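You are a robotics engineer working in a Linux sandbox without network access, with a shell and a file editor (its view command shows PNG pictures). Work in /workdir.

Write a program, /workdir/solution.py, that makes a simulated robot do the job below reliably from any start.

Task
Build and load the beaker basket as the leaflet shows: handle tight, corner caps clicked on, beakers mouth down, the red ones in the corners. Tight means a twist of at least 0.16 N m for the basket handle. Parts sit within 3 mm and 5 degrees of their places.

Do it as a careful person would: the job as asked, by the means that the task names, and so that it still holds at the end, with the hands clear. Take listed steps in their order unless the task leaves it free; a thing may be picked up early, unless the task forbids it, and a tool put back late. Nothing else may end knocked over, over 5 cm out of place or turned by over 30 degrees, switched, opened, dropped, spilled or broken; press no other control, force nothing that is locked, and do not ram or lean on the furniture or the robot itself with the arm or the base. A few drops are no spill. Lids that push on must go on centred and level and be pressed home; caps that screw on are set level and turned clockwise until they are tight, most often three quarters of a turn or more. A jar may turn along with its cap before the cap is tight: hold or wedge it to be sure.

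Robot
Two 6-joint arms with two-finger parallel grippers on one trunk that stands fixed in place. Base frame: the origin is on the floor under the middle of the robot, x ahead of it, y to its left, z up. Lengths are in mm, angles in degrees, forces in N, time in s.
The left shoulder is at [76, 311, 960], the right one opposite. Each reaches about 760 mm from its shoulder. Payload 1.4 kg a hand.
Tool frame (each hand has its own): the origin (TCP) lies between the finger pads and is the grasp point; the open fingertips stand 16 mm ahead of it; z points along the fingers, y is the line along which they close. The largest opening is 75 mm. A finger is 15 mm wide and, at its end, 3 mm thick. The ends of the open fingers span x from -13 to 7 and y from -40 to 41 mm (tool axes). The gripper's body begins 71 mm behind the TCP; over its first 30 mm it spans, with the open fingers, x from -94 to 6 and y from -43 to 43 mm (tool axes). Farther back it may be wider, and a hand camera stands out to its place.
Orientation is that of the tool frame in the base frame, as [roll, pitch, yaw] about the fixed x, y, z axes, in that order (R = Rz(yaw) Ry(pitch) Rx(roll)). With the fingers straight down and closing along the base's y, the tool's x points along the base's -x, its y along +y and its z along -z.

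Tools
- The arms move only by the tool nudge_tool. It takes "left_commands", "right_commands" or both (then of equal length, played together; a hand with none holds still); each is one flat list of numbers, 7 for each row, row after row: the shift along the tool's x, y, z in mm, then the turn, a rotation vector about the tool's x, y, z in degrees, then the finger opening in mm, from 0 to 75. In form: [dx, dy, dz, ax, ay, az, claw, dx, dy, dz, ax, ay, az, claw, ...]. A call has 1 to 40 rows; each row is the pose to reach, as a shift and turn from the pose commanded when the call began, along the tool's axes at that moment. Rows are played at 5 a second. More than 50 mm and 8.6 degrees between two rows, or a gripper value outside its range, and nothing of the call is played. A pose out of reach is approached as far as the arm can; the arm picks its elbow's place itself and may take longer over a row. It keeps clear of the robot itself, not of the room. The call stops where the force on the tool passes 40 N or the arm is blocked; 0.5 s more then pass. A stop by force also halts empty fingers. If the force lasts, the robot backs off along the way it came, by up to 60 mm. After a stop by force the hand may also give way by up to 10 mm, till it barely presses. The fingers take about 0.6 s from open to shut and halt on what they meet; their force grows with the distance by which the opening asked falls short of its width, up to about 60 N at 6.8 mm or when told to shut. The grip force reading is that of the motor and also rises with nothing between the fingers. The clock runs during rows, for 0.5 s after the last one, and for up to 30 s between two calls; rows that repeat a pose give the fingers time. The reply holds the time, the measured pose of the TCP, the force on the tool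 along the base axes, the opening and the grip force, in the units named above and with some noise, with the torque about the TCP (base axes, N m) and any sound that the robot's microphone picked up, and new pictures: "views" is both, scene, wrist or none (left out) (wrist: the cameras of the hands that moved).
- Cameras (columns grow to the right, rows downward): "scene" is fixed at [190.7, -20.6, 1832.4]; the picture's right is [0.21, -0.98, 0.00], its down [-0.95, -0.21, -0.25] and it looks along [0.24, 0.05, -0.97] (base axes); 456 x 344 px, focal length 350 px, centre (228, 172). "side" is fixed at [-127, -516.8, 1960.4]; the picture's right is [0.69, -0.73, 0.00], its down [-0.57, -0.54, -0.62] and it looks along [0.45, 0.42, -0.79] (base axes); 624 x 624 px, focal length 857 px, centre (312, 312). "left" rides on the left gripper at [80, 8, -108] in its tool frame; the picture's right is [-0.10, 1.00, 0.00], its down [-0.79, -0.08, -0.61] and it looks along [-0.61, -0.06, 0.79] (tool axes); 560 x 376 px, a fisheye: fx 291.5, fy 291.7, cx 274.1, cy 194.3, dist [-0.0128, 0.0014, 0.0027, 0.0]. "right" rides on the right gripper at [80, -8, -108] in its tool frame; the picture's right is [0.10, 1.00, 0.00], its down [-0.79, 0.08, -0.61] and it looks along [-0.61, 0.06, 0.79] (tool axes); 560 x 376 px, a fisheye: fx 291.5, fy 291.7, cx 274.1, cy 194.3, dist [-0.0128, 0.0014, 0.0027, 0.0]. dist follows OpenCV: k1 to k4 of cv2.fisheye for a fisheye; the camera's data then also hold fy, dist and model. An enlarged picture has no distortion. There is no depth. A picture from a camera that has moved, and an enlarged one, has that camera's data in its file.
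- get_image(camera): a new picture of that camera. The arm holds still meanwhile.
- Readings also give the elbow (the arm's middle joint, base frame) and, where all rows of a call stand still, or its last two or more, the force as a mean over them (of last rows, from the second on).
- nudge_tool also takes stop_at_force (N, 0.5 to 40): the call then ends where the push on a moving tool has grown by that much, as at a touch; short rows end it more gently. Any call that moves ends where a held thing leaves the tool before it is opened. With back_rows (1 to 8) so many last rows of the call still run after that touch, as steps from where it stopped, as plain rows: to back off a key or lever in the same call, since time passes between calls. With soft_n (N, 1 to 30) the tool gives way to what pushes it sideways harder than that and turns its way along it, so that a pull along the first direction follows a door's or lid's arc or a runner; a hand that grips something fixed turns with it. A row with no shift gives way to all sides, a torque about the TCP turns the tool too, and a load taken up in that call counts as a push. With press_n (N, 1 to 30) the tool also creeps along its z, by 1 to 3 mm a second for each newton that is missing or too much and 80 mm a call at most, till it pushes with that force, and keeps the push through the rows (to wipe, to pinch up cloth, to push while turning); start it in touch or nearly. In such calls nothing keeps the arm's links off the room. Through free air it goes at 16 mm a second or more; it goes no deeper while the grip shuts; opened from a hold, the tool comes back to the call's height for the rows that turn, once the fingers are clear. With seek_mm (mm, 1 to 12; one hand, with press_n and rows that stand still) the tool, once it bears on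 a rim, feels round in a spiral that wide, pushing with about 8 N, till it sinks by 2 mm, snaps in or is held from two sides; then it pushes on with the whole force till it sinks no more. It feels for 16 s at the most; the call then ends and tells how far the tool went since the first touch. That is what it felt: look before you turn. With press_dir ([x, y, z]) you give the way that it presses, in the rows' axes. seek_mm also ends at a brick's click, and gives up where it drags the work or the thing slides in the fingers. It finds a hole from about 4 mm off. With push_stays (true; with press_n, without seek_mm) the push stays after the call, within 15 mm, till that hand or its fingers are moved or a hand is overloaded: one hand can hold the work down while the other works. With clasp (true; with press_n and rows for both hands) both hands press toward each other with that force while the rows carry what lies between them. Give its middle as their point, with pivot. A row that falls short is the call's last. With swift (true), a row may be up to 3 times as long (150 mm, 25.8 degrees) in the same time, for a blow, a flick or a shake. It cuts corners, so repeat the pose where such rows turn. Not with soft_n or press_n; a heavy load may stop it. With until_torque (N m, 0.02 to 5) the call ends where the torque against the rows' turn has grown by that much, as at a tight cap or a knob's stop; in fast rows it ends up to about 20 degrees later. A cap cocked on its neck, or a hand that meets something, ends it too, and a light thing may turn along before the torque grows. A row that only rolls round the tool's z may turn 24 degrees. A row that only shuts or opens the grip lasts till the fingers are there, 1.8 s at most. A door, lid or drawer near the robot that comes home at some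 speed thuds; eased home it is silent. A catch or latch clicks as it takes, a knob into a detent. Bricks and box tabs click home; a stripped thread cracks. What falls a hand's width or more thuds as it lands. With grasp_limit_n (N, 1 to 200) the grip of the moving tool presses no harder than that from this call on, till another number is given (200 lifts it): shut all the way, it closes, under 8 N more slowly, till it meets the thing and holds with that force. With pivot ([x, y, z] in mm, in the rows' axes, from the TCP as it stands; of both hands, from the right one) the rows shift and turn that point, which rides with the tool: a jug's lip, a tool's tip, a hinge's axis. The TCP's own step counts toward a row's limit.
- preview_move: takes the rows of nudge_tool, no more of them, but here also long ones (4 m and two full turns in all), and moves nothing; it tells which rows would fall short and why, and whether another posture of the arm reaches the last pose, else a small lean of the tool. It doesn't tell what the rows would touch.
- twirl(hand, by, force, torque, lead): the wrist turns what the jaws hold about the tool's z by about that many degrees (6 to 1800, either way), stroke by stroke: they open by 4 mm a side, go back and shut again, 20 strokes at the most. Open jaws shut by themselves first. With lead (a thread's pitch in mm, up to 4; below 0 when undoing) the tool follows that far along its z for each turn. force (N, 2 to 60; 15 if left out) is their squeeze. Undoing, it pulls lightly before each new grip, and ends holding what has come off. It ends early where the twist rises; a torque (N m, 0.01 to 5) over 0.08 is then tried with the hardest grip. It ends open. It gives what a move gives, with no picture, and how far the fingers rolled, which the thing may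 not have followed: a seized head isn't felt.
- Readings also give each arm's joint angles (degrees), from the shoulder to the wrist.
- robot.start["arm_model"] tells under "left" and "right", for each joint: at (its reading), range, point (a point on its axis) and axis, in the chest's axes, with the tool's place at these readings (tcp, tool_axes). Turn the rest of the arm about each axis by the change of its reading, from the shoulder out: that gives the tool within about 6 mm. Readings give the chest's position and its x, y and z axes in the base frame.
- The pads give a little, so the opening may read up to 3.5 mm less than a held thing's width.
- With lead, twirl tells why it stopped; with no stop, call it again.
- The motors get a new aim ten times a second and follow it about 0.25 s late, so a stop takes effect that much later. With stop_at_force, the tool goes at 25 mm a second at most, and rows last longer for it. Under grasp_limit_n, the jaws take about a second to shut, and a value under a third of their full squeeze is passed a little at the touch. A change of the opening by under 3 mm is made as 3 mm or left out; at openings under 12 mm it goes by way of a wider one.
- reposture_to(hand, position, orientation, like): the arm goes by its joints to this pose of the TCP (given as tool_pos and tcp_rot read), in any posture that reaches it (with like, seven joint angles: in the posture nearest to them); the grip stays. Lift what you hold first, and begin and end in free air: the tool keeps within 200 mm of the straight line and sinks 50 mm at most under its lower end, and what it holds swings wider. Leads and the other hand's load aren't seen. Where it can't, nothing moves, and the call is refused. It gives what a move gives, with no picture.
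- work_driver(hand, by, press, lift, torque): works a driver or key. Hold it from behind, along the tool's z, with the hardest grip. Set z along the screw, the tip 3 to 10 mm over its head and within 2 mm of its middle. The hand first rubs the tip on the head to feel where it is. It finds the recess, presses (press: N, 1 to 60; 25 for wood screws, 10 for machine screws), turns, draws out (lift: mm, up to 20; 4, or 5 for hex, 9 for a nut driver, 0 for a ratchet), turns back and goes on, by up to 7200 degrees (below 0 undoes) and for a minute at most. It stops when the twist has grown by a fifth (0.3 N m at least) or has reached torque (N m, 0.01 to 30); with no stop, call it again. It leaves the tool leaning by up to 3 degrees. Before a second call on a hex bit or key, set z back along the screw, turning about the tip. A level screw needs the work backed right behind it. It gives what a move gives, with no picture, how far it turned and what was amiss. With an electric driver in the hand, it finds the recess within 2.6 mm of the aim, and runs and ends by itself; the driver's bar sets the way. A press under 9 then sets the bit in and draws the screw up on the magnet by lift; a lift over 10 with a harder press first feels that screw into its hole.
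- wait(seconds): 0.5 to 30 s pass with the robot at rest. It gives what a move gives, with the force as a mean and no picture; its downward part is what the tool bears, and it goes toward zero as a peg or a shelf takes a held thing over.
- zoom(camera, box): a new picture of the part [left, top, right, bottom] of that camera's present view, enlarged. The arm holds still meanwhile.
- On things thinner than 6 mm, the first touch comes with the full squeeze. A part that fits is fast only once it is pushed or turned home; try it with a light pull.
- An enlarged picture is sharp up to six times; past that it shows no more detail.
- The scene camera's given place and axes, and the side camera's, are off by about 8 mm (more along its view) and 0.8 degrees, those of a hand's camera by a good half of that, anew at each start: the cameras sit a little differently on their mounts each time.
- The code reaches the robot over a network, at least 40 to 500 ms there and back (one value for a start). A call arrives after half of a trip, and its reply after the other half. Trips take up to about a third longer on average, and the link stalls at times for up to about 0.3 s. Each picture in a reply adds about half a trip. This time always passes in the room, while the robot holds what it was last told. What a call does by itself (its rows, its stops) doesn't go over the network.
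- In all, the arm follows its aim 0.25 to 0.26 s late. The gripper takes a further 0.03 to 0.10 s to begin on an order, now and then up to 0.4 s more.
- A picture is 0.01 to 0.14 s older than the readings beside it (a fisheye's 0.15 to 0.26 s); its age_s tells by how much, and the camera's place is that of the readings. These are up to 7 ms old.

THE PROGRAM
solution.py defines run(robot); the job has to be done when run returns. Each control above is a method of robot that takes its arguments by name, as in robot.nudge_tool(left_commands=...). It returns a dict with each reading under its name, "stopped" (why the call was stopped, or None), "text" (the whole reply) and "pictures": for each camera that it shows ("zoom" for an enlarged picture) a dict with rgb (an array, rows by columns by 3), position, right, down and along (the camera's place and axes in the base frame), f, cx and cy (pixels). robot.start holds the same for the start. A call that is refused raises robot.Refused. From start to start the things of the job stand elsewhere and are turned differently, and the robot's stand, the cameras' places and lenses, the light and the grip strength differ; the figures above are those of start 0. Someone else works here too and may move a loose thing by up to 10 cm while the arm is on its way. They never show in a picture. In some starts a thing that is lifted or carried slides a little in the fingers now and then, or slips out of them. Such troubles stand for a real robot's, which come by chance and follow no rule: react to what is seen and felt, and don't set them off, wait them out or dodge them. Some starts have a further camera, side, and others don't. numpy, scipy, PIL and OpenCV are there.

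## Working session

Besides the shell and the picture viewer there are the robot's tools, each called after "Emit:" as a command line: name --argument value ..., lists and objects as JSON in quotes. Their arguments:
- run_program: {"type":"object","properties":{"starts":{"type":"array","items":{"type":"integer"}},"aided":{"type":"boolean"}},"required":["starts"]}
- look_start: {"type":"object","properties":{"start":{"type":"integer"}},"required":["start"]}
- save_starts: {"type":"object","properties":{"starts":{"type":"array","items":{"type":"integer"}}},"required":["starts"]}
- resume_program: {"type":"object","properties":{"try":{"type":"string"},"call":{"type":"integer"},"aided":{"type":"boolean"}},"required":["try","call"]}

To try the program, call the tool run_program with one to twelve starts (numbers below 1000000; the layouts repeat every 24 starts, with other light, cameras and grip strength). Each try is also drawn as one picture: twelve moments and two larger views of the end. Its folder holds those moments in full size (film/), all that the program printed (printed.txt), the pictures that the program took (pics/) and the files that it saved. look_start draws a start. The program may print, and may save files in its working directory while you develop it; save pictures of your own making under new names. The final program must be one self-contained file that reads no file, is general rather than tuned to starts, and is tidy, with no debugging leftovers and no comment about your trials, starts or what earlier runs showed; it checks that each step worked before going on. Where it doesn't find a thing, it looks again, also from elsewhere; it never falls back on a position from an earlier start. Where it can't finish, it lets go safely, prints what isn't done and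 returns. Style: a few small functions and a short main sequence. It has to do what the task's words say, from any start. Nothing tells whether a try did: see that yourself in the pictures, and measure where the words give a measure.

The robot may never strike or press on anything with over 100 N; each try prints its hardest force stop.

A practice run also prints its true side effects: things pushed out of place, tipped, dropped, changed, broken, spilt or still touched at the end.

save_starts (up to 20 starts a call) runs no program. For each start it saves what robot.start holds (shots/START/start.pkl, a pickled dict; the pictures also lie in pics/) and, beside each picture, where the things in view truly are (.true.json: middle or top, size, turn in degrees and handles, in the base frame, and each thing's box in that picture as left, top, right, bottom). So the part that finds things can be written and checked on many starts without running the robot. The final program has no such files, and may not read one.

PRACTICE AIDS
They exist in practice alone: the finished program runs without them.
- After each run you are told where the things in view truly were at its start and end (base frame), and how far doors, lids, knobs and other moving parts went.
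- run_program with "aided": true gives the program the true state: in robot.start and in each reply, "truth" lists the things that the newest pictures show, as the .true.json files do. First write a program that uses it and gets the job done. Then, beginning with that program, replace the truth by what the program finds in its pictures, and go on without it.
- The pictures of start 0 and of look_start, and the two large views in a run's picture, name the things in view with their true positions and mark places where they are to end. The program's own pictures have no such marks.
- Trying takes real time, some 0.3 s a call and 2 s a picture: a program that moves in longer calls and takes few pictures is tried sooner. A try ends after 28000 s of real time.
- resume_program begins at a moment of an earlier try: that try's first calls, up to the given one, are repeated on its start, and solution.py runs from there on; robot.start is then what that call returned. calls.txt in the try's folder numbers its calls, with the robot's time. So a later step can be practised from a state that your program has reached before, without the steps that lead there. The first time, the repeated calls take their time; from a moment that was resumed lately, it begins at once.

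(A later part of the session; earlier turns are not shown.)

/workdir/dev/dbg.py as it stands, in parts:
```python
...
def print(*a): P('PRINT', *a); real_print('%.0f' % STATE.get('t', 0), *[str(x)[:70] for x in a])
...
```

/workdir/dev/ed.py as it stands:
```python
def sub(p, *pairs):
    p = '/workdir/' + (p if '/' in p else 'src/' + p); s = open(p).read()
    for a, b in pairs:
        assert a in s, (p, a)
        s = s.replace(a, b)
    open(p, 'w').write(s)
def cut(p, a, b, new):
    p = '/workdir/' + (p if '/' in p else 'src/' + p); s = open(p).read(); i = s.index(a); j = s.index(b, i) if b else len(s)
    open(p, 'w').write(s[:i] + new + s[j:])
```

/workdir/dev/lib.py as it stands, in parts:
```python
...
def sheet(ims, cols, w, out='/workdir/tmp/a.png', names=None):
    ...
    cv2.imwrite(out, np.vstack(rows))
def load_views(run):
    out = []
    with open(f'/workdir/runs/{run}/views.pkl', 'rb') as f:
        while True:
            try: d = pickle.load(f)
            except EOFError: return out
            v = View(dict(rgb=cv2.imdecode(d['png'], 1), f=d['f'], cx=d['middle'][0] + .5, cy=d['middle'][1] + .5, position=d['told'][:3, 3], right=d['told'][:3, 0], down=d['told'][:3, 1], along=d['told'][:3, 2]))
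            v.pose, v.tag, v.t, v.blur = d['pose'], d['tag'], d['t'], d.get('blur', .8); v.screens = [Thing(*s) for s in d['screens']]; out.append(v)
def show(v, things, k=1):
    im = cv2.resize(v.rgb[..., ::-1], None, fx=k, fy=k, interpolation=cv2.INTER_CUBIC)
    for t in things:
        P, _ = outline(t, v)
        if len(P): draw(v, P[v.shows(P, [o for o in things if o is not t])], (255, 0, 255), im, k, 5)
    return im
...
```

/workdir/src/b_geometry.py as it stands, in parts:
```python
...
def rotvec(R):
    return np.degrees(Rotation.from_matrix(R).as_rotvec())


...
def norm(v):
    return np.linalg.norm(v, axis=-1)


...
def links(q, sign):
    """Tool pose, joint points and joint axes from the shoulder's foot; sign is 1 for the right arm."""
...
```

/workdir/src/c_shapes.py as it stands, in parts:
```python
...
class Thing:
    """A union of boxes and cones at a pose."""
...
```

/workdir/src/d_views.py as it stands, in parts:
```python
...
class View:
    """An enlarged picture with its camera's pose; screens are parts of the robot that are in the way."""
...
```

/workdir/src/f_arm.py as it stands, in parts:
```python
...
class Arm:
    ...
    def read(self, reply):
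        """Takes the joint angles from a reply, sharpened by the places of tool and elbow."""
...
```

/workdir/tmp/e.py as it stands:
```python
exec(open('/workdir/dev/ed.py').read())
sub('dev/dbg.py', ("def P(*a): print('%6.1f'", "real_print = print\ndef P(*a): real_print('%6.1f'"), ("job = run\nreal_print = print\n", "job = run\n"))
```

Emit:
run_program --starts '[0,1,2,5]' --aided true

```text
start 0: the program ran to its end; ended at 3093 s after 2387 calls; force stops 0; side effects: none; picture: runs/020_start0/film.png
truly, at the start (base frame, mm): divider middle [560.0, -112.0, 772.0], turned 0.0 degrees; divider middle [565.0, -136.0, 772.0], turned 0.0 degrees; divider middle [560.0, -184.0, 772.0], turned 0.0 degrees; divider middle [560.0, -220.0, 772.0], turned 0.0 degrees; juice beaker middle [352.0, 212.0, 778.0], turned 92.0 degrees; juice beaker middle [381.0, 286.0, 778.0], turned 64.0 degrees; juice beaker middle [442.0, 205.0, 778.0], turned 89.0 degrees; juice beaker middle [475.0, 317.0, 778.0], turned 94.0 degrees; juice beaker middle [554.0, 222.0, 778.0], turned 85.0 degrees; juice beaker middle [551.0, 296.0, 778.0], turned 74.0 degrees; juice beaker middle [630.0, 217.0, 778.0], turned 91.0 degrees; juice beaker middle [660.0, 318.0, 778.0], turned 67.0 degrees; basket handle middle [421.0, -138.0, 757.0], turned -106.0 degrees; corner cap middle [344.0, -27.0, 751.0], turned -106.0 degrees; corner cap middle [325.0, -73.0, 751.0], turned 58.0 degrees; corner cap middle [355.0, 28.0, 751.0], turned 86.0 degrees
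truly, at the end (base frame, mm): divider middle [488.0, 9.0, 774.0], turned -3.0 degrees; divider middle [491.0, 71.0, 774.0], turned -3.0 degrees; divider middle [459.0, 42.0, 774.0], turned 87.0 degrees; divider middle [521.0, 39.0, 774.0], turned 87.0 degrees; juice beaker middle [352.0, 212.0, 778.0], turned 92.0 degrees; juice beaker middle [381.0, 286.0, 778.0], turned 64.0 degrees; juice beaker middle [442.0, 205.0, 778.0], turned 89.0 degrees; juice beaker middle [475.0, 317.0, 778.0], turned 94.0 degrees; juice beaker middle [554.0, 222.0, 778.0], turned 85.0 degrees; juice beaker middle [551.0, 296.0, 778.0], turned 74.0 degrees; juice beaker middle [630.0, 217.0, 778.0], turned 91.0 degrees; juice beaker middle [660.0, 318.0, 778.0], turned 67.0 degrees; basket handle middle [490.0, 41.0, 805.0], turned 77.0 degrees; corner cap middle [335.0, -36.0, 751.0], turned -104.0 degrees; corner cap middle [332.0, -174.0, 751.0], turned 30.0 degrees; corner cap middle [343.0, 15.0, 751.0], turned 87.0 degrees
802 Trying again: the cap does not click on
893 Trying again: the cap does not click on
977 Trying again: the cap does not click on
1100 Trying again: the cap does not click on
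1182 Trying again: the cap does not click on
1271 Trying again: the cap does not click on
1414 Trying again: the cap does not click on
1507 Trying again: the cap does not click on
1597 Trying again: the cap does not click on
1750 Trying again: the cap does not click on
1839 Trying again: the cap does not click on
1928 Trying again: the cap does not click on
1935 Setback: a place is out of reach
2103 Trying again: the cap does not click on
2206 Trying again: the cap does not click on
2307 Trying again: the cap does not click on
2462 Trying again: the cap does not click on
2563 Trying again: the cap does not click on
2659 Trying again: the cap does not click on
2680 Setback: the corner cap is not where it was
2851 Trying again: the cap does not click on
2966 Trying again: the cap does not click on
3068 Trying again: the cap does not click on
3083 Giving up: a corner cap could not be put in place
3093 Not done: corner cap, corner cap, corner cap, corner cap, red beaker,

start 1: the program ran to its end; ended at 5780 s after 3882 calls; force stops 0; side effects: none; picture: runs/020_start1/film.png
truly, at the start (base frame, mm): divider middle [560.0, -112.0, 772.0], turned 0.0 degrees; divider middle [560.0, -148.0, 772.0], turned 0.0 degrees; divider middle [560.0, -184.0, 772.0], turned 0.0 degrees; divider middle [560.0, -220.0, 772.0], turned 0.0 degrees; juice beaker middle [347.0, 198.0, 778.0], turned 104.0 degrees; juice beaker middle [386.0, 317.0, 778.0], turned 106.0 degrees; juice beaker middle [476.0, 212.0, 778.0], turned 101.0 degrees; juice beaker middle [476.0, 302.0, 778.0], turned 99.0 degrees; juice beaker middle [560.0, 222.0, 778.0], turned 88.0 degrees; juice beaker middle [545.0, 292.0, 778.0], turned 90.0 degrees; juice beaker middle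 [647.0, 198.0, 778.0], turned 82.0 degrees; juice beaker middle [672.0, 306.0, 778.0], turned 105.0 degrees; basket handle middle [346.0, 16.0, 757.0], turned -47.0 degrees; corner cap middle [321.0, -75.0, 751.0], turned -103.0 degrees; corner cap middle [428.0, -118.0, 751.0], turned 170.0 degrees; corner cap middle [445.0, -249.0, 751.0], turned -101.0 degrees
truly, at the end (base frame, mm): divider middle [485.0, 4.0, 774.0], turned -3.0 degrees; divider middle [489.0, 66.0, 774.0], turned -3.0 degrees; divider middle [456.0, 36.0, 774.0], turned 87.0 degrees; divider middle [519.0, 34.0, 774.0], turned 87.0 degrees; juice beaker middle [347.0, 198.0, 778.0], turned 104.0 degrees; juice beaker middle [386.0, 317.0, 778.0], turned 106.0 degrees; juice beaker middle [476.0, 212.0, 778.0], turned 101.0 degrees; juice beaker middle [476.0, 302.0, 778.0], turned 99.0 degrees; juice beaker middle [560.0, 222.0, 778.0], turned 88.0 degrees; juice beaker middle [545.0, 292.0, 778.0], turned 90.0 degrees; juice beaker middle [647.0, 198.0, 778.0], turned 82.0 degrees; juice beaker middle [672.0, 306.0, 778.0], turned 105.0 degrees; basket handle middle [487.0, 35.0, 805.0], turned -155.0 degrees; corner cap middle [373.0, -186.0, 751.0], turned -124.0 degrees; corner cap middle [581.0, -70.0, 802.0], turned 130.0 degrees; corner cap middle [445.0, -249.0, 751.0], turned -101.0 degrees
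876 Trying again: the cap does not click on
981 Trying again: the cap does not click on
1066 Trying again: the cap does not click on
1208 Trying again: the cap does not click on
1296 Trying again: the cap does not click on
1375 Trying again: the cap does not click on
1486 Trying again: the cap does not click on
1534 Setback: the corner cap is not where it was
1765 Trying again: the cap does not click on
1930 Trying again: the cap does not click on
2080 Trying again: the cap does not click on
2283 Trying again: the cap does not click on
2395 Trying again: the cap does not click on
2625 Trying again: the cap does not click on
2934 Trying again: the cap does not click on
3124 Trying again: the cap does not click on
3373 Trying again: the cap does not click on
3392 Setback: the corner cap is not where it was let go
3679 Trying again: the cap does not click on
3907 Trying again: the cap does not click on
4135 Trying again: the cap does not click on
4160 Setback: the corner cap is not where it was
4515 Trying again: the cap does not click on
4754 Trying again: the cap does not click on
4998 Trying again: the cap does not click on
5018 Setback: the corner cap is not where it was let go
5331 Trying again: the cap does not click on
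5592 Trying again: the cap does not click on
5745 Trying again: the cap does not click on
5766 Giving up: a corner cap could not be put in place
5780 Not done: corner cap, corner cap, corner cap, red beaker, blue beaker,

start 2: the program ran to its end; ended at 1089 s after 909 calls; force stops 0; side effects: none; picture: runs/020_start2/film.png
truly, at the start (base frame, mm): divider middle [555.0, -162.0, 772.0], turned 0.0 degrees; divider middle [560.0, -198.0, 772.0], turned 0.0 degrees; divider middle [560.0, -234.0, 772.0], turned 0.0 degrees; divider middle [560.0, -270.0, 772.0], turned 0.0 degrees; juice beaker middle [385.0, 171.0, 778.0], turned 91.0 degrees; juice beaker middle [380.0, 274.0, 778.0], turned 52.0 degrees; juice beaker middle [455.0, 177.0, 778.0], turned 91.0 degrees; juice beaker middle [468.0, 275.0, 778.0], turned 77.0 degrees; juice beaker middle [530.0, 151.0, 778.0], turned 96.0 degrees; juice beaker middle [554.0, 237.0, 778.0], turned 82.0 degrees; juice beaker middle [620.0, 159.0, 778.0], turned 82.0 degrees; juice beaker middle [635.0, 271.0, 778.0], turned 102.0 degrees; basket handle middle [363.0, -213.0, 757.0], turned -177.0 degrees; corner cap middle [341.0, -95.0, 751.0], turned 34.0 degrees; corner cap middle [440.0, -301.0, 751.0], turned -157.0 degrees; corner cap middle [323.0, 73.0, 751.0], turned -160.0 degrees
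truly, at the end (base frame, mm): divider middle [497.0, -40.0, 774.0], turned -1.0 degrees; divider middle [498.0, 22.0, 774.0], turned -1.0 degrees; divider middle [467.0, -8.0, 774.0], turned 89.0 degrees; divider middle [528.0, -9.0, 774.0], turned 89.0 degrees; juice beaker middle [562.0, -69.0, 784.0], turned 0.0 degrees; juice beaker middle [380.0, 274.0, 778.0], turned 52.0 degrees; juice beaker middle [455.0, 177.0, 778.0], turned 91.0 degrees; juice beaker middle [468.0, 275.0, 778.0], turned 77.0 degrees; juice beaker middle [530.0, 151.0, 778.0], turned 96.0 degrees; juice beaker middle [554.0, 237.0, 778.0], turned 82.0 degrees; juice beaker middle [620.0, 159.0, 778.0], turned 82.0 degrees; juice beaker middle [635.0, 271.0, 778.0], turned 102.0 degrees; basket handle middle [498.0, -8.0, 805.0], turned -161.0 degrees; corner cap middle [599.0, 91.0, 802.0], turned 93.0 degrees; corner cap middle [399.0, 93.0, 802.0], turned -147.0 degrees; corner cap middle [597.0, -109.0, 802.0], turned 140.0 degrees
897 Setback: stopped in row 6 (right hand): the held thing left the tool; the comma
1081 Giving up: a red beaker could not be put in place
1090 Not done: red beaker, blue beaker, red beaker, blue beaker, blue beake

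start 5: the program ran to its end; ended at 2990 s after 2122 calls; force stops 0; side effects: none; picture: runs/020_start5/film.png
truly, at the start (base frame, mm): divider middle [533.0, -188.0, 768.0], turned -1.0 degrees; divider middle [560.0, -248.0, 772.0], turned 1.0 degrees; divider middle [560.0, -284.0, 772.0], turned 0.0 degrees; divider middle [560.0, -320.0, 772.0], turned 0.0 degrees; juice beaker middle [349.0, 121.0, 778.0], turned 106.0 degrees; juice beaker middle [347.0, 203.0, 778.0], turned 111.0 degrees; juice beaker middle [435.0, 100.0, 778.0], turned 64.0 degrees; juice beaker middle [454.0, 207.0, 778.0], turned 84.0 degrees; juice beaker middle [540.0, 103.0, 778.0], turned 76.0 degrees; juice beaker middle [546.0, 202.0, 778.0], turned 91.0 degrees; juice beaker middle [623.0, 97.0, 778.0], turned 92.0 degrees; juice beaker middle [617.0, 180.0, 778.0], turned 100.0 degrees; basket handle middle [299.0, -134.0, 751.0], turned 120.0 degrees; corner cap middle [371.0, -320.0, 751.0], turned -37.0 degrees; corner cap middle [328.0, -280.0, 751.0], turned -158.0 degrees; corner cap middle [398.0, -267.0, 751.0], turned -106.0 degrees
truly, at the end (base frame, mm): divider middle [496.0, -23.0, 774.0], turned -1.0 degrees; divider middle [495.0, -86.0, 774.0], turned -1.0 degrees; divider middle [465.0, -54.0, 774.0], turned 89.0 degrees; divider middle [526.0, -55.0, 774.0], turned 89.0 degrees; juice beaker middle [556.0, -117.0, 784.0], turned 114.0 degrees; juice beaker middle [557.0, -55.0, 784.0], turned 87.0 degrees; juice beaker middle [560.0, 5.0, 784.0], turned 38.0 degrees; juice beaker middle [495.0, 6.0, 784.0], turned 44.0 degrees; juice beaker middle [492.0, -118.0, 784.0], turned 76.0 degrees; juice beaker middle [433.0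, -117.0, 784.0], turned 45.0 degrees; juice beaker middle [431.0, -55.0, 784.0], turned 71.0 degrees; juice beaker middle [435.0, 8.0, 784.0], turned 99.0 degrees; basket handle middle [496.0, -55.0, 805.0], turned -172.0 degrees; corner cap middle [394.0, -153.0, 802.0], turned -3.0 degrees; corner cap middle [598.0, 43.0, 802.0], turned -23.0 degrees; corner cap middle [594.0, -157.0, 802.0], turned -164.0 degrees
730 Setback: the corner cap is not where it was
933 Trying again: the cap does not click on
1035 Trying again: the cap does not click on
1145 Trying again: the cap does not click on
1351 Trying again: the cap does not click on
1468 Setback: the corner cap is not where it was
2201 Setback: stopped in row 8 (right hand): the held thing left the tool; the comma
2990 The basket is built and loaded.
```

```bash
cd /workdir; ls -la --time-style=full-iso runs/020_start*/out.txt; grep -n "PLAN green" -A28 runs/020_start0/out.txt | grep -v learn | head -48 | cut -c1-170; echo; for s in 0 1 2 5; do echo $s; grep "push \[ *-0. *-0. *-[123][0-9]" runs/020_start$s/out.txt | grep -n "" | head -400 | awk '/snap/{print}' | cut -c1-150; grep -c "push \[ *-0. *-0. *-31" runs/020_start$s/out.txt; grep -c STOP runs/020_start$s/out.txt; done
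```

```text
-rw-r--r-- 1 agent agent 171010 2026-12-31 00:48:57.010449143 +0000 runs/020_start0/out.txt
-rw-r--r-- 1 agent agent 281585 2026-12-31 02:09:09.854625049 +0000 runs/020_start1/out.txt
-rw-r--r-- 1 agent agent  50836 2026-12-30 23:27:17.018270053 +0000 runs/020_start2/out.txt
-rw-r--r-- 1 agent agent 147307 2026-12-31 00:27:54.114402985 +0000 runs/020_start5/out.txt
265: 670.5 PLAN green [  99.14 -100.48   50.  ]  right from [-140.49  -11.73    9.85] tilt 40 cost 5.0 at [ 0.   0.  12.5] rooms [13.02  7.02] open 40.0 q [ 48.  34. 124.
266- 686.0   BASKET [ 0.58  1.16 -1.24] share 0.76 0.76 1
267- 686.0   refit green [129, 130, 131] 0.82 60 at [-138.13   -9.1     8.16] moved [ 2.35  2.63 -1.69 -0.04 -0.01  0.06]
268- 688.8   line [-141.79  -12.33   31.21] err [-3.69 -3.27 -3.87 -0.64  0.68  0.08]
269- 690.3   align 2 calls [  3.84   2.38 -21.99] -> [-0.26  0.39  0.33 -0.08  0.34  0.11]
270- 692.1   line [-142.12  -12.94   11.2 ] err [-3.98 -3.85  0.14 -0.71  0.66  0.08]
271- 698.5   align 4 calls [ 3.99  3.84 -0.04] -> [ 1.35 -0.22 -0.36 -0.4  -0.   -0.26]
272- 700.2   grip (0, 50) 18.6 45.7
273- 702.8   line [-138.65   -8.8    60.78] err [ 0.16 -0.27  0.12  0.06 -0.02 -0.08]
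274- 708.2   refit green [132, 133, 134] 0.45 34 at [ 95.19 -99.55  89.56] moved [ 0.69  0.19  1.35  0.04  0.28 -0.  ]
275- 708.2   refit green [132, 133, 134] 0.46 38 at [ 98.21 -99.97  88.36] moved [ 3.71 -0.24  0.06  0.25  1.4   0.01]
276- 710.6   line [  99.63 -101.64   66.84] err [ 1.23 -0.66  1.84 -0.29  0.16  0.02]
277- 715.3   align 4 calls [  3.38  -1.38 -15.06] -> [-0.77  0.01 -2.34  0.34  0.02  0.37]
278- 715.3   refit green [135, 136, 137] 0.46 43 at [  99.4  -100.53   76.71] moved [ 0.24  0.39 -0.13  0.09  0.15 -0.  ]
279- 715.3   refit green [135, 136, 137] 0.53 40 at [ 102.98 -101.84   74.12] moved [ 3.22 -0.81 -3.43  2.08 11.05 -0.06]
280- 719.1   line [  97.25 -101.14   60.23] err [-1.19 -0.19 -4.75 -0.2   0.56  0.23]
281- 725.4   align 5 calls [-2.76  0.58  0.2 ] -> [-0.11 -0.17  1.25 -0.29 -0.31 -0.33]
282- 725.4   refit green [138, 139, 140] 0.60 36 at [  98.69 -100.87   73.26] moved [ 0.13 -0.01  0.01  0.04  0.27  0.  ]
283- 725.4   refit green [138, 139, 140] 0.62 37 at [  99.26 -100.89   73.21] moved [ 0.7  -0.04 -0.04  0.03  0.22  0.  ]
284- 727.8   line [  98.12 -101.29   56.18] err [-0.27 -0.31  2.19 -0.23 -0.06  0.27]
285- 733.1   push [-0. -0. -2.] [  98.12 -101.29   56.18] -> [ 97.29 -99.84  55.63] F [0.2 0.5 2.5] 
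286- 733.1   refit green [141, 142, 143] 0.54 36 at [ 97.25 -99.85  65.07] moved [-0.05 -0.03 -0.06 -0.08 -0.4   0.  ]
287- 733.1   refit green [141, 142, 143] 0.54 48 at [ 99.16 -99.64  64.94] moved [ 1.86  0.18 -0.13 -0.32 -1.82  0.01]
288- 737.0   push [ -0.  -0. -10.] [ 97.31 -99.88  55.57] -> [  97.82 -100.47   55.16] F [-2.7 -0.6 11.1] 
289- 740.0 STOP right stopped in row 9 (right hand): the arm was blocked; the commanded pose is now the measured one [-1.0, -0.9, 2.8] [-0.01, -0.02, 0.01] 18.6
290- 740.0 TEXT stops so far: 1
291- 740.8 TEXT stops so far: 1
292- 742.6 TEXT stops so far: 1
293- 742.6   line [  98.52 -100.63   64.44] err [ 0.11  0.35 -3.56  0.14  0.14 -0.02]
--
548: 993.1 PLAN green [  98.4  -100.97   50.  ]  right from [-151.15  -66.79    9.26] tilt 40 cost 5.0 at [ 0.   0.  12.5] rooms [13.01  6.75] open 40.0 q [ 46.  28. 137.
549- 999.1 TEXT stops so far: 12
550- 999.1   refit green [222, 223, 224] 0.84 59 at [-148.64  -64.14    7.75] moved [ 2.54  2.62 -1.52 -0.02  0.01 -0.45]
551-1001.9 TEXT stops so far: 12
552-1001.9   line [-148.14  -64.36   33.54] err [ 0.5  -0.21 -1.21  0.19 -0.04  0.03]
553-1001.9   align 1 calls [  3.61   1.9  -23.08] -> [-0.49  0.21  1.21 -0.19  0.04 -0.03]
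554-1003.8 TEXT stops so far: 12
555-1003.8   line [-151.91  -66.23   11.47] err [-3.27 -2.1   0.74 -0.22  0.17  0.21]
556-1005.4 TEXT stops so far: 12
557-1007.0 TEXT stops so far: 12
558-1008.6 TEXT stops so far: 12
559-1008.6   align 3 calls [ 3.28  2.09 -0.72] -> [-0.04 -0.78 -0.77 -0.53  0.69  0.17]
560-1010.2 TEXT stops so far: 12
561-1010.2   grip (0, 50) 18.6 46.3
562-1012.8 TEXT stops so far: 12
563-1012.8   line [-148.69  -63.88   59.7 ] err [ 0.35 -0.22 -0.55  0.2  -0.15 -0.03]
564-1017.6 TEXT stops so far: 12
565-1017.6   refit green [225, 226, 227] 0.49 36 at [  98.76 -100.17   94.43] moved [0.71 0.25 1.54 0.04 0.22 0.  ]

0
0
81
1
0
14
2
2: 674.0   push [ -0.  -0. -17.] [100.77 -98.66  51.47] -> [100.39 -98.56  50.33] F [-1.8 -0.4 18.2] snap
4: 729.7   push [ -0.  -0. -17.] [103.15  99.7   50.56] -> [102.48  99.4   49.4 ] F [-3.5  2.  19.2] snap
6: 777.7   push [ -0.  -0. -17.] [-98.   -97.25  52.12] -> [-98.32 -96.13  50.84] F [-0.5 -1.1 19.5] snap
8: 820.7   push [ -0.  -0. -17.] [-97.63 103.33  51.23] -> [-98.05 103.53  50.04] F [-1.1 -0.6 18.1] snap
0
1
5
2: 807.2   push [ -0.  -0. -17.] [ 99.72 -98.24  50.21] -> [ 99.81 -99.    48.86] F [-0.7 -0.4 18.8] snap
12:1454.8   push [ -0.  -0. -17.] [-99.5  -91.89  48.77] -> [-99.33 -92.21  47.01] F [ 1.1 -0.5 18.1] snap
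14:1581.6   push [ -0.  -0. -17.] [-97.78 107.56  51.51] -> [-97.74 107.17  49.94] F [ 0.1 -2.3 20.3] snap
0
15
```

```bash
cd /workdir
cat > tmp/c1.py <<'E'
exec(open('/workdir/dev/lib.py').read())
import re
for run in ['017_start3','020_start0','020_start1','020_start2','020_start5']:
    L=[e for e in pickle.load(open(f'runs/{run}/log.pkl','rb')) if e['what']=='send']; txt=open(f'runs/{run}/out.txt').read()
    stops=[(float(m[1]),int(m[2])) for m in re.finditer(r'([\d.]+) STOP \w+ stopped in row (\d+) .*blocked',txt)]
    n=0
    for e in L:
        sg=1 if e['side']=='right' else -1
        if e['claw']!=0 or np.abs(e['q']-e['q0']).max()>4 or np.abs(e['c'][-1]-e['q0']).max()<5: continue
        st=[r for t,r in stops if 0<=e['t']-t<1.5]
        T0=links(e['q0'],sg)[0]; T=links(e['c'],sg)[0]; d=norm(T[:,:3,3]-T0[:3,3]); a=norm(rotvec(T[:,:3,:3]@T0[:3,:3].T))
        n+=1
        if n<7 or (not st and d[-1]>45 and n<60): print(run,'%.0f'%e['t'],'STOP%d'%st[0] if st else 'ok    ','rows',len(d),'d',d[[-4,-3,-2,-1]].round(),'a %.0f'%a[-1],'dq',(e['c'][-1]-e['q0']).round(),'F',e['F'][:3])
E
python3 tmp/c1.py
```

```text
017_start3 421 ok     rows 45 d [25. 25. 25.  6.] a 125 dq [ -2.   0.  -0.   3.  17. 122.] F [-1.4  0.2  0.7]
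017_start3 482 STOP12 rows 12 d [153. 153. 153. 153.] a 25 dq [ 0. 11.  6.  8. -4. -0.] F [ 0.9 -1.7  1.8]
020_start0 736 ok     rows 7 d [93. 93. 93. 93.] a 15 dq [ 0.  5.  3.  6. -3.  0.] F [-2.7 -0.6 11.1]
020_start0 741 STOP9 rows 9 d [148. 148. 148. 148.] a 24 dq [ 0.  8.  4. 11. -5.  0.] F [ 0.2 -0.8  0.5]
020_start0 753 ok     rows 7 d [93. 93. 93. 93.] a 15 dq [ 0.  5.  3.  6. -3. -0.] F [-2.1 -0.5 11.2]
020_start0 758 STOP9 rows 9 d [148. 148. 148. 148.] a 24 dq [ 0.  8.  4. 11. -5.  0.] F [0.4 0.  1.5]
020_start0 778 ok     rows 7 d [93. 93. 93. 93.] a 14 dq [ 0.  5.  3.  6. -3. -0.] F [-3.1 -2.  12.3]
020_start0 783 STOP9 rows 9 d [148. 148. 148. 148.] a 24 dq [ 0.  8.  4. 11. -5.  0.] F [0.3 1.5 1. ]
020_start0 795 ok     rows 7 d [93. 93. 93. 93.] a 14 dq [ 0.  5.  3.  6. -3. -0.] F [-0.2  0.4 10.9]
020_start0 822 ok     rows 7 d [93. 93. 93. 93.] a 14 dq [ 0.  5.  3.  6. -3. -0.] F [-0.5 -0.7 10.3]
020_start0 840 ok     rows 7 d [93. 93. 93. 93.] a 14 dq [ 0.  5.  3.  6. -3. -0.] F [-3.1 -0.7 12.4]
020_start0 859 ok     rows 7 d [92. 92. 92. 92.] a 14 dq [ 0.  5.  3.  6. -3. -0.] F [-2.  -0.4 11.2]
020_start0 886 ok     rows 7 d [93. 93. 93. 93.] a 14 dq [ 0.  5.  3.  6. -3. -0.] F [-3.1 -1.7 12. ]
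020_start0 913 ok     rows 7 d [93. 93. 93. 93.] a 15 dq [ 0.  5.  3.  6. -3. -0.] F [-0.9 -1.1 11.7]
020_start0 932 ok     rows 7 d [93. 93. 93. 93.] a 14 dq [ 0.  5.  3.  6. -3. -0.] F [-2.1 -0.3 11.3]
020_start0 950 ok     rows 7 d [93. 93. 93. 93.] a 14 dq [ 0.  5.  3.  6. -3. -0.] F [-0.8 -0.8 10.1]
020_start0 970 ok     rows 7 d [93. 93. 93. 93.] a 14 dq [ 0.  5.  3.  6. -3. -0.] F [-1.9  0.2 12. ]
020_start0 1035 ok     rows 7 d [95. 95. 95. 95.] a 15 dq [ 0.  5.  3.  6. -3. -0.] F [-3.4 -1.7 12.2]
020_start0 1054 ok     rows 7 d [94. 94. 94. 94.] a 15 dq [ 0.  5.  3.  6. -3. -0.] F [-2.8 -1.2 11.5]
020_start0 1074 ok     rows 7 d [94. 94. 94. 94.] a 15 dq [ 0.  5.  3.  6. -3. -0.] F [-2.4 -0.4 11.4]
020_start0 1093 ok     rows 7 d [94. 94. 94. 94.] a 14 dq [ 0.  5.  3.  6. -3. -0.] F [-5.2 -1.8 12.8]
020_start0 1119 ok     rows 7 d [93. 93. 93. 93.] a 14 dq [ 0.  5.  3.  6. -3. -0.] F [-2.5 -0.3 12.4]
020_start0 1136 ok     rows 7 d [94. 94. 94. 94.] a 14 dq [ 0.  5.  3.  6. -3. -0.] F [-2.2 -0.8 10.2]
020_start0 1157 ok     rows 7 d [93. 93. 93. 93.] a 14 dq [ 0.  5.  3.  6. -3. -0.] F [-2.8 -0.2 11.7]
020_start0 1176 ok     rows 7 d [93. 93. 93. 93.] a 14 dq [ 0.  5.  3.  6. -3. -0.] F [-4.  -0.9 10.4]
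020_start0 1199 ok     rows 7 d [94. 94. 94. 94.] a 14 dq [ 0.  5.  3.  6. -3. -0.] F [-1.9 -0.2 12.3]
020_start0 1219 ok     rows 7 d [94. 94. 94. 94.] a 14 dq [ 0.  5.  3.  6. -3. -0.] F [-1.2  0.2 12.9]
020_start0 1243 ok     rows 7 d [93. 93. 93. 93.] a 14 dq [ 0.  5.  3.  6. -3. -0.] F [-1.9 -0.7 11.9]
020_start0 1265 ok     rows 7 d [93. 93. 93. 93.] a 14 dq [ 0.  5.  3.  6. -3. -0.] F [-2.  -1.  11.1]
020_start0 1330 ok     rows 7 d [95. 95. 95. 95.] a 15 dq [ 0.  5.  3.  6. -3. -0.] F [-0.7  0.7 11.3]
020_start0 1357 ok     rows 7 d [94. 94. 94. 94.] a 15 dq [ 0.  5.  3.  6. -3. -0.] F [-4.8 -1.5 12.7]
020_start0 1407 ok     rows 7 d [93. 93. 93. 93.] a 15 dq [ 0.  5.  2.  6. -3. -0.] F [-1.   0.4 10.5]
020_start0 1432 ok     rows 7 d [92. 92. 92. 92.] a 14 dq [ 0.  5.  2.  6. -3. -0.] F [-2.5 -0.8 11.7]
020_start0 1461 ok     rows 7 d [91. 91. 91. 91.] a 14 dq [ 0.  5.  2.  6. -3. -0.] F [-0.9 -1.2 11. ]
020_start0 1490 ok     rows 7 d [91. 91. 91. 91.] a 14 dq [ 0.  5.  2.  6. -3. -0.] F [-1.5 -1.  10.5]
020_start1 804 ok     rows 7 d [98. 98. 98. 98.] a 15 dq [ 0.  6.  3.  7. -3.  0.] F [-2.  -1.4 12.1]
020_start1 810 STOP9 rows 9 d [154. 154. 154. 154.] a 25 dq [ 0.  8.  4. 11. -5.  0.] F [-1.2 -0.4  3.3]
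020_start1 825 ok     rows 7 d [98. 98. 98. 98.] a 15 dq [ 0.  6.  3.  7. -3.  0.] F [-1.6  0.5 12.6]
020_start1 830 STOP9 rows 9 d [155. 155. 155. 155.] a 25 dq [ 0.  8.  4. 11. -5.  0.] F [-2.2 -0.1  3.7]
020_start1 846 ok     rows 7 d [98. 98. 98. 98.] a 15 dq [ 0.  6.  3.  7. -3.  0.] F [-3.2 -1.6 12.2]
020_start1 852 STOP9 rows 9 d [154. 154. 154. 154.] a 25 dq [ 0.  8.  4. 11. -6.  0.] F [-1.7 -0.3  2.4]
020_start1 868 ok     rows 7 d [98. 98. 98. 98.] a 15 dq [ 0.  6.  3.  7. -3.  0.] F [-3.6 -0.8 13.5]
020_start1 896 ok     rows 7 d [98. 98. 98. 98.] a 15 dq [ 0.  6.  3.  7. -3.  0.] F [-2.4 -0.1 13. ]
020_start1 918 ok     rows 7 d [97. 97. 97. 97.] a 15 dq [ 0.  6.  3.  7. -3.  0.] F [-2.8 -0.7 12.3]
020_start1 951 ok     rows 7 d [97. 97. 97. 97.] a 15 dq [ 0.  5.  3.  7. -3.  0.] F [-3.2 -1.5 12.1]
020_start1 973 ok     rows 7 d [97. 97. 97. 97.] a 15 dq [ 0.  5.  3.  7. -3.  0.] F [-2.3 -1.2 12.3]
020_start1 1003 ok     rows 7 d [97. 97. 97. 97.] a 15 dq [ 0.  5.  3.  7. -3.  0.] F [-2.9 -0.6 11.8]
020_start1 1137 ok     rows 7 d [95. 95. 95. 95.] a 15 dq [ 0.  5.  3.  7. -3.  0.] F [-1.9  0.4 13.3]
020_start1 1178 ok     rows 7 d [98. 98. 98. 98.] a 15 dq [ 0.  5.  3.  7. -3.  0.] F [-0.5  0.3 11.4]
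020_start1 1259 ok     rows 7 d [97. 97. 97. 97.] a 15 dq [ 0.  5.  3.  7. -3.  0.] F [-3.2 -0.3 12.1]
020_start1 1350 ok     rows 7 d [96. 96. 96. 96.] a 15 dq [ 0.  5.  3.  7. -3. -0.] F [-0.7 -0.9 12. ]
020_start1 1508 ok     rows 7 d [88. 88. 88. 88.] a 13 dq [ 0.  5.  2.  5. -3.  0.] F [-1.6 -0.8 11.8]
020_start2 669 ok     rows 7 d [82. 82. 82. 82.] a 12 dq [ 0.  5.  2.  5. -2. -0.] F [-1.6 -2.3 11.3]
020_start2 672 ok     rows 9 d [129. 129. 129. 129.] a 20 dq [ 0.  8.  4.  8. -3.  0.] F [-1.8 -0.4 18.2]
020_start2 725 ok     rows 7 d [87. 87. 87. 87.] a 13 dq [ 0.  5.  2.  5. -2.  0.] F [-3.6  1.  11.1]
020_start2 728 ok     rows 9 d [138. 138. 138. 138.] a 21 dq [ 0.  8.  4.  9. -4.  0.] F [-3.5  2.  19.2]
020_start2 777 ok     rows 9 d [51. 51. 51. 51.] a 6 dq [ 0.  6.  3. -2. -0.  0.] F [-0.5 -1.1 19.5]
020_start2 819 ok     rows 9 d [99. 99. 99. 99.] a 15 dq [ 0.  7.  4.  4. -2.  0.] F [-1.1 -0.6 18.1]
020_start5 802 ok     rows 7 d [73. 73. 73. 73.] a 11 dq [ 0.  5.  2.  3. -2.  0.] F [-0.2  0.3 11.4]
020_start5 806 ok     rows 9 d [115. 115. 115. 115.] a 17 dq [ 0.  8.  4.  6. -3.  0.] F [-0.7 -0.4 18.8]
020_start5 865 STOP7 rows 7 d [111. 111. 111. 111.] a 16 dq [ 0.  6.  3.  8. -1.  0.] F [ 1.3  0.8 -0.3]
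020_start5 881 STOP7 rows 7 d [112. 112. 112. 112.] a 16 dq [ 0.  6.  3.  8. -1.  0.] F [1.1 1.  0.8]
020_start5 907 STOP7 rows 7 d [112. 112. 112. 112.] a 17 dq [ 0.  6.  3.  8. -1. -0.] F [-0.3  0.   0.1]
020_start5 926 ok     rows 7 d [112. 112. 112. 112.] a 16 dq [ 0.  6.  3.  8. -1.  0.] F [-2.5 -2.1 10.3]
020_start5 976 ok     rows 7 d [111. 111. 111. 111.] a 16 dq [ 0.  6.  3.  8. -1.  0.] F [-2.   0.3 11. ]
020_start5 1003 ok     rows 7 d [111. 111. 111. 111.] a 16 dq [ 0.  6.  3.  8. -1.  0.] F [-3.1 -1.7 10.8]
020_start5 1027 ok     rows 7 d [111. 111. 111. 111.] a 16 dq [ 0.  6.  3.  8. -1.  0.] F [-1.9 -1.  11.3]
020_start5 1054 ok     rows 7 d [112. 112. 112. 112.] a 16 dq [ 0.  6.  3.  8. -1. -0.] F [-2.8 -1.1 11.6]
020_start5 1113 ok     rows 7 d [111. 111. 111. 111.] a 16 dq [ 0.  6.  3.  8. -1. -0.] F [-0.8 -1.3 11.6]
020_start5 1138 ok     rows 7 d [111. 111. 111. 111.] a 16 dq [ 0.  6.  3.  8. -1.  0.] F [-1.5 -1.9 10.9]
020_start5 1391 ok     rows 7 d [102. 102. 102. 102.] a 16 dq [ 0.  5.  3.  7. -2. -0.] F [-1.   0.6 11.3]
020_start5 1454 ok     rows 9 d [46. 46. 46. 46.] a 5 dq [ 0.  6.  2. -3. -1.  0.] F [ 1.1 -0.5 18.1]
020_start5 1580 ok     rows 9 d [86. 86. 86. 86.] a 13 dq [ 0.  7.  3.  2. -2.  0.] F [ 0.1 -2.3 20.3]
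```

```bash
cd /workdir; cat > tmp/v.py <<'E'
exec(open('/workdir/dev/lib.py').read())
# usage: v.py run cols w id id ...   (draws the first refit that used each view)
run, cols, w = sys.argv[1], int(sys.argv[2]), int(sys.argv[3]); ids = list(map(int, sys.argv[4:]))
V = load_views(run, ids); L = pickle.load(open(f'/workdir/runs/{run}/log.pkl', 'rb')); ims = []
for i in ids:
    R = [e for e in L if e['what'] == 'refit' and i in e['ids']]
    things = [Thing(R[0]['kind'], R[0]['T'])] if R else []
    ims.append(show(V[i], things, max(1, round(w / max(V[i].size)))))
sheet(ims, cols, w, names=ids)
E
python3 - <<'E'
exec(open('/workdir/dev/ed.py').read())
sub('dev/lib.py', ("def load_views(run):", "def load_views(run, ids=None):"), ("            v = View(dict(", "            if ids is not None and len(out) not in ids:\n                out.append(None)\n                if len(out) > max(ids): return out\n                continue\n            v = View(dict("))
E
python3 tmp/v.py 020_start0 3 500 129 130 131 138 139 140
```

```text
(no output)
```

View /workdir/tmp/a.png

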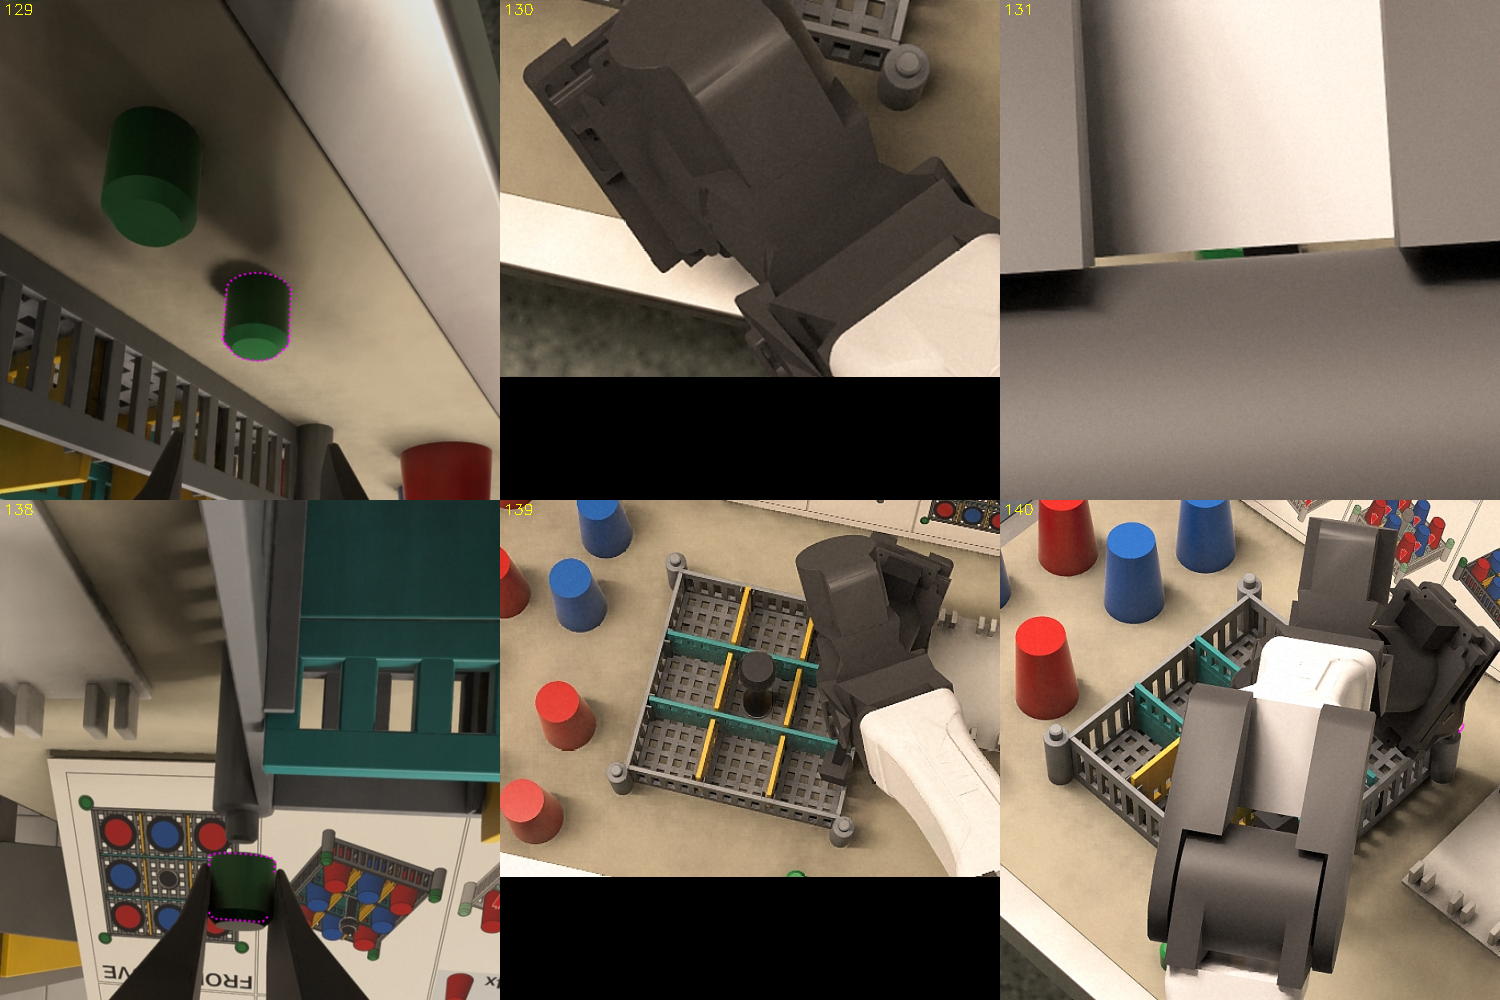

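```bash
cd /workdir; for s in 0 1 2 5; do grep -h "STROKES" runs/020_start$s/out.txt; grep -h "  STROKE" -A1 runs/020_start$s/out.txt | grep -v "^--" | (head -2; echo ...; tail -4) | cut -c1-200; grep -h "  STROKE" runs/020_start$s/out.txt | (head -1 | cut -c1-8) ; grep -c "  STROKE" runs/020_start$s/out.txt;  grep -h "  STROKE" -A1 runs/020_start$s/out.txt | tail -5 | cut -c1-200; done
```

```text
 367.1 STROKES left 30 [ 35 -91]
 397.6   STROKE [ 9  5  7  7  4  7  3  2  7  9  6  7  4  5  8  5 12  8] Fz [ 9  9  9  7  9  8  9  9 11 13  9 10  9  9  9  8  8 10]
 397.6   TRUE [([495.0, 39.0, 808.0], -45.0, 0), ([494.0, 7.0, 774.0], 0.0, 0)]
...
 397.6  
9
 636.7   STROKE [ 5  7  5  3 11  7  3  3  6  8  3  5  6  5  5  5  7  9] Fz [ 8  9  8  9  8  8  8  8  8  9 10  9 10 11  9  8  9 10]
 636.7   TRUE [([494.0, 40.0, 805.0], 157.0, 0), ([494.0, 8.0, 774.0], 0.0, 0)]
--
 664.6   STROKE [ 9  5  3  7  4  3  8 13 20 28 31 89] Fz [ 9 10  8  9  8  8  9  9 11 11 15 15]
 664.6   TRUE [([496.0, 41.0, 805.0], 78.0, 0), ([494.0, 9.0, 774.0], -1.0, 0)]
 394.1 STROKES left 25 [ 35 -98]
 438.3   STROKE [ 4  8  7  5  9  8  8  6  6  4  9  8  5  8  6 10  6  5  6] Fz [8 7 9 9 9 7 7 8 8 4 8 8 9 8 8 8 8 8 8]
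 438.3   TRUE [([493.0, 40.0, 808.0], 75.0, 0), ([492.0, 8.0, 774.0], 0.0, 0)]
...
 438.3  
9
 717.7   STROKE [ 8  6  6  6  5  6  9  8 10  8  2  4  9 11  6  7 10  2 16] Fz [ 7  8  9  8  8  9  8  7  8  9  8  8  8 10  9  7  7  9  8]
 717.7   TRUE [([493.0, 39.0, 805.0], -130.0, 0), ([493.0, 8.0, 774.0], 0.0, 0)]
--
 739.2   STROKE [24 28 31 88] Fz [ 7 10 12 13]
 739.2   TRUE [([493.0, 40.0, 805.0], -153.0, 0), ([492.0, 9.0, 774.0], -1.0, 0)]
 342.9 STROKES right 35 [ 91 -28]
 372.7   STROKE [ 6 11  8  8  3  6  8  8  5  6  6  6  2  7  5  7  7] Fz [ 8 10  8  9 10  7  8  8  9  9  8  9  9  7  9  8  8]
 372.7   TRUE [([494.0, -10.0, 808.0], 80.0, 0), ([494.0, -42.0, 774.0], 0.0, 0)]
...
 372.7  
10
 612.2   STROKE [11  8  7  7  8  8  5  6  3  3  9  3  8  3  7 18 28] Fz [ 8  9  8  9  9 10  9  8  9  9 10 10  9 10 10  9 11]
 612.2   TRUE [([498.0, -8.0, 805.0], -149.0, 0), ([498.0, -39.0, 774.0], 0.0, 0)]
--
 627.8   STROKE [33 46] Fz [ 7 13]
 627.8   TRUE [([498.0, -8.0, 805.0], -161.0, 0), ([497.0, -40.0, 774.0], -1.0, 0)]
 399.0 STROKES right 20 [ 91 -35]
 433.3   STROKE [ 3  8  5  7  8  6  2  7  9  6  7  6  5  3  4  7 10  6] Fz [8 7 9 9 8 7 8 8 9 8 8 8 8 8 8 8 8 9]
 433.3   TRUE [([497.0, -56.0, 808.0], 59.0, 0), ([497.0, -26.0, 774.0], -1.0, 0)]
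...
 433.3  
9
 689.6   STROKE [ 2  9  7  5  4  7  5  3  8  6  6 10  4  6  4  5  7  7] Fz [ 8  8  8  8  8  8  9  6  8  8  7  8 10  8  8  9  8  9]
 689.6   TRUE [([496.0, -56.0, 805.0], -103.0, 0), ([497.0, -26.0, 774.0], -1.0, 0)]
--
 717.9   STROKE [ 6  5  6  7  4  6 13 22 27 33] Fz [ 8  8  9  7  8  8  9  9 12 13]
 717.9   TRUE [([496.0, -56.0, 805.0], -172.0, 0), ([497.0, -26.0, 774.0], -1.0, 0)]
```

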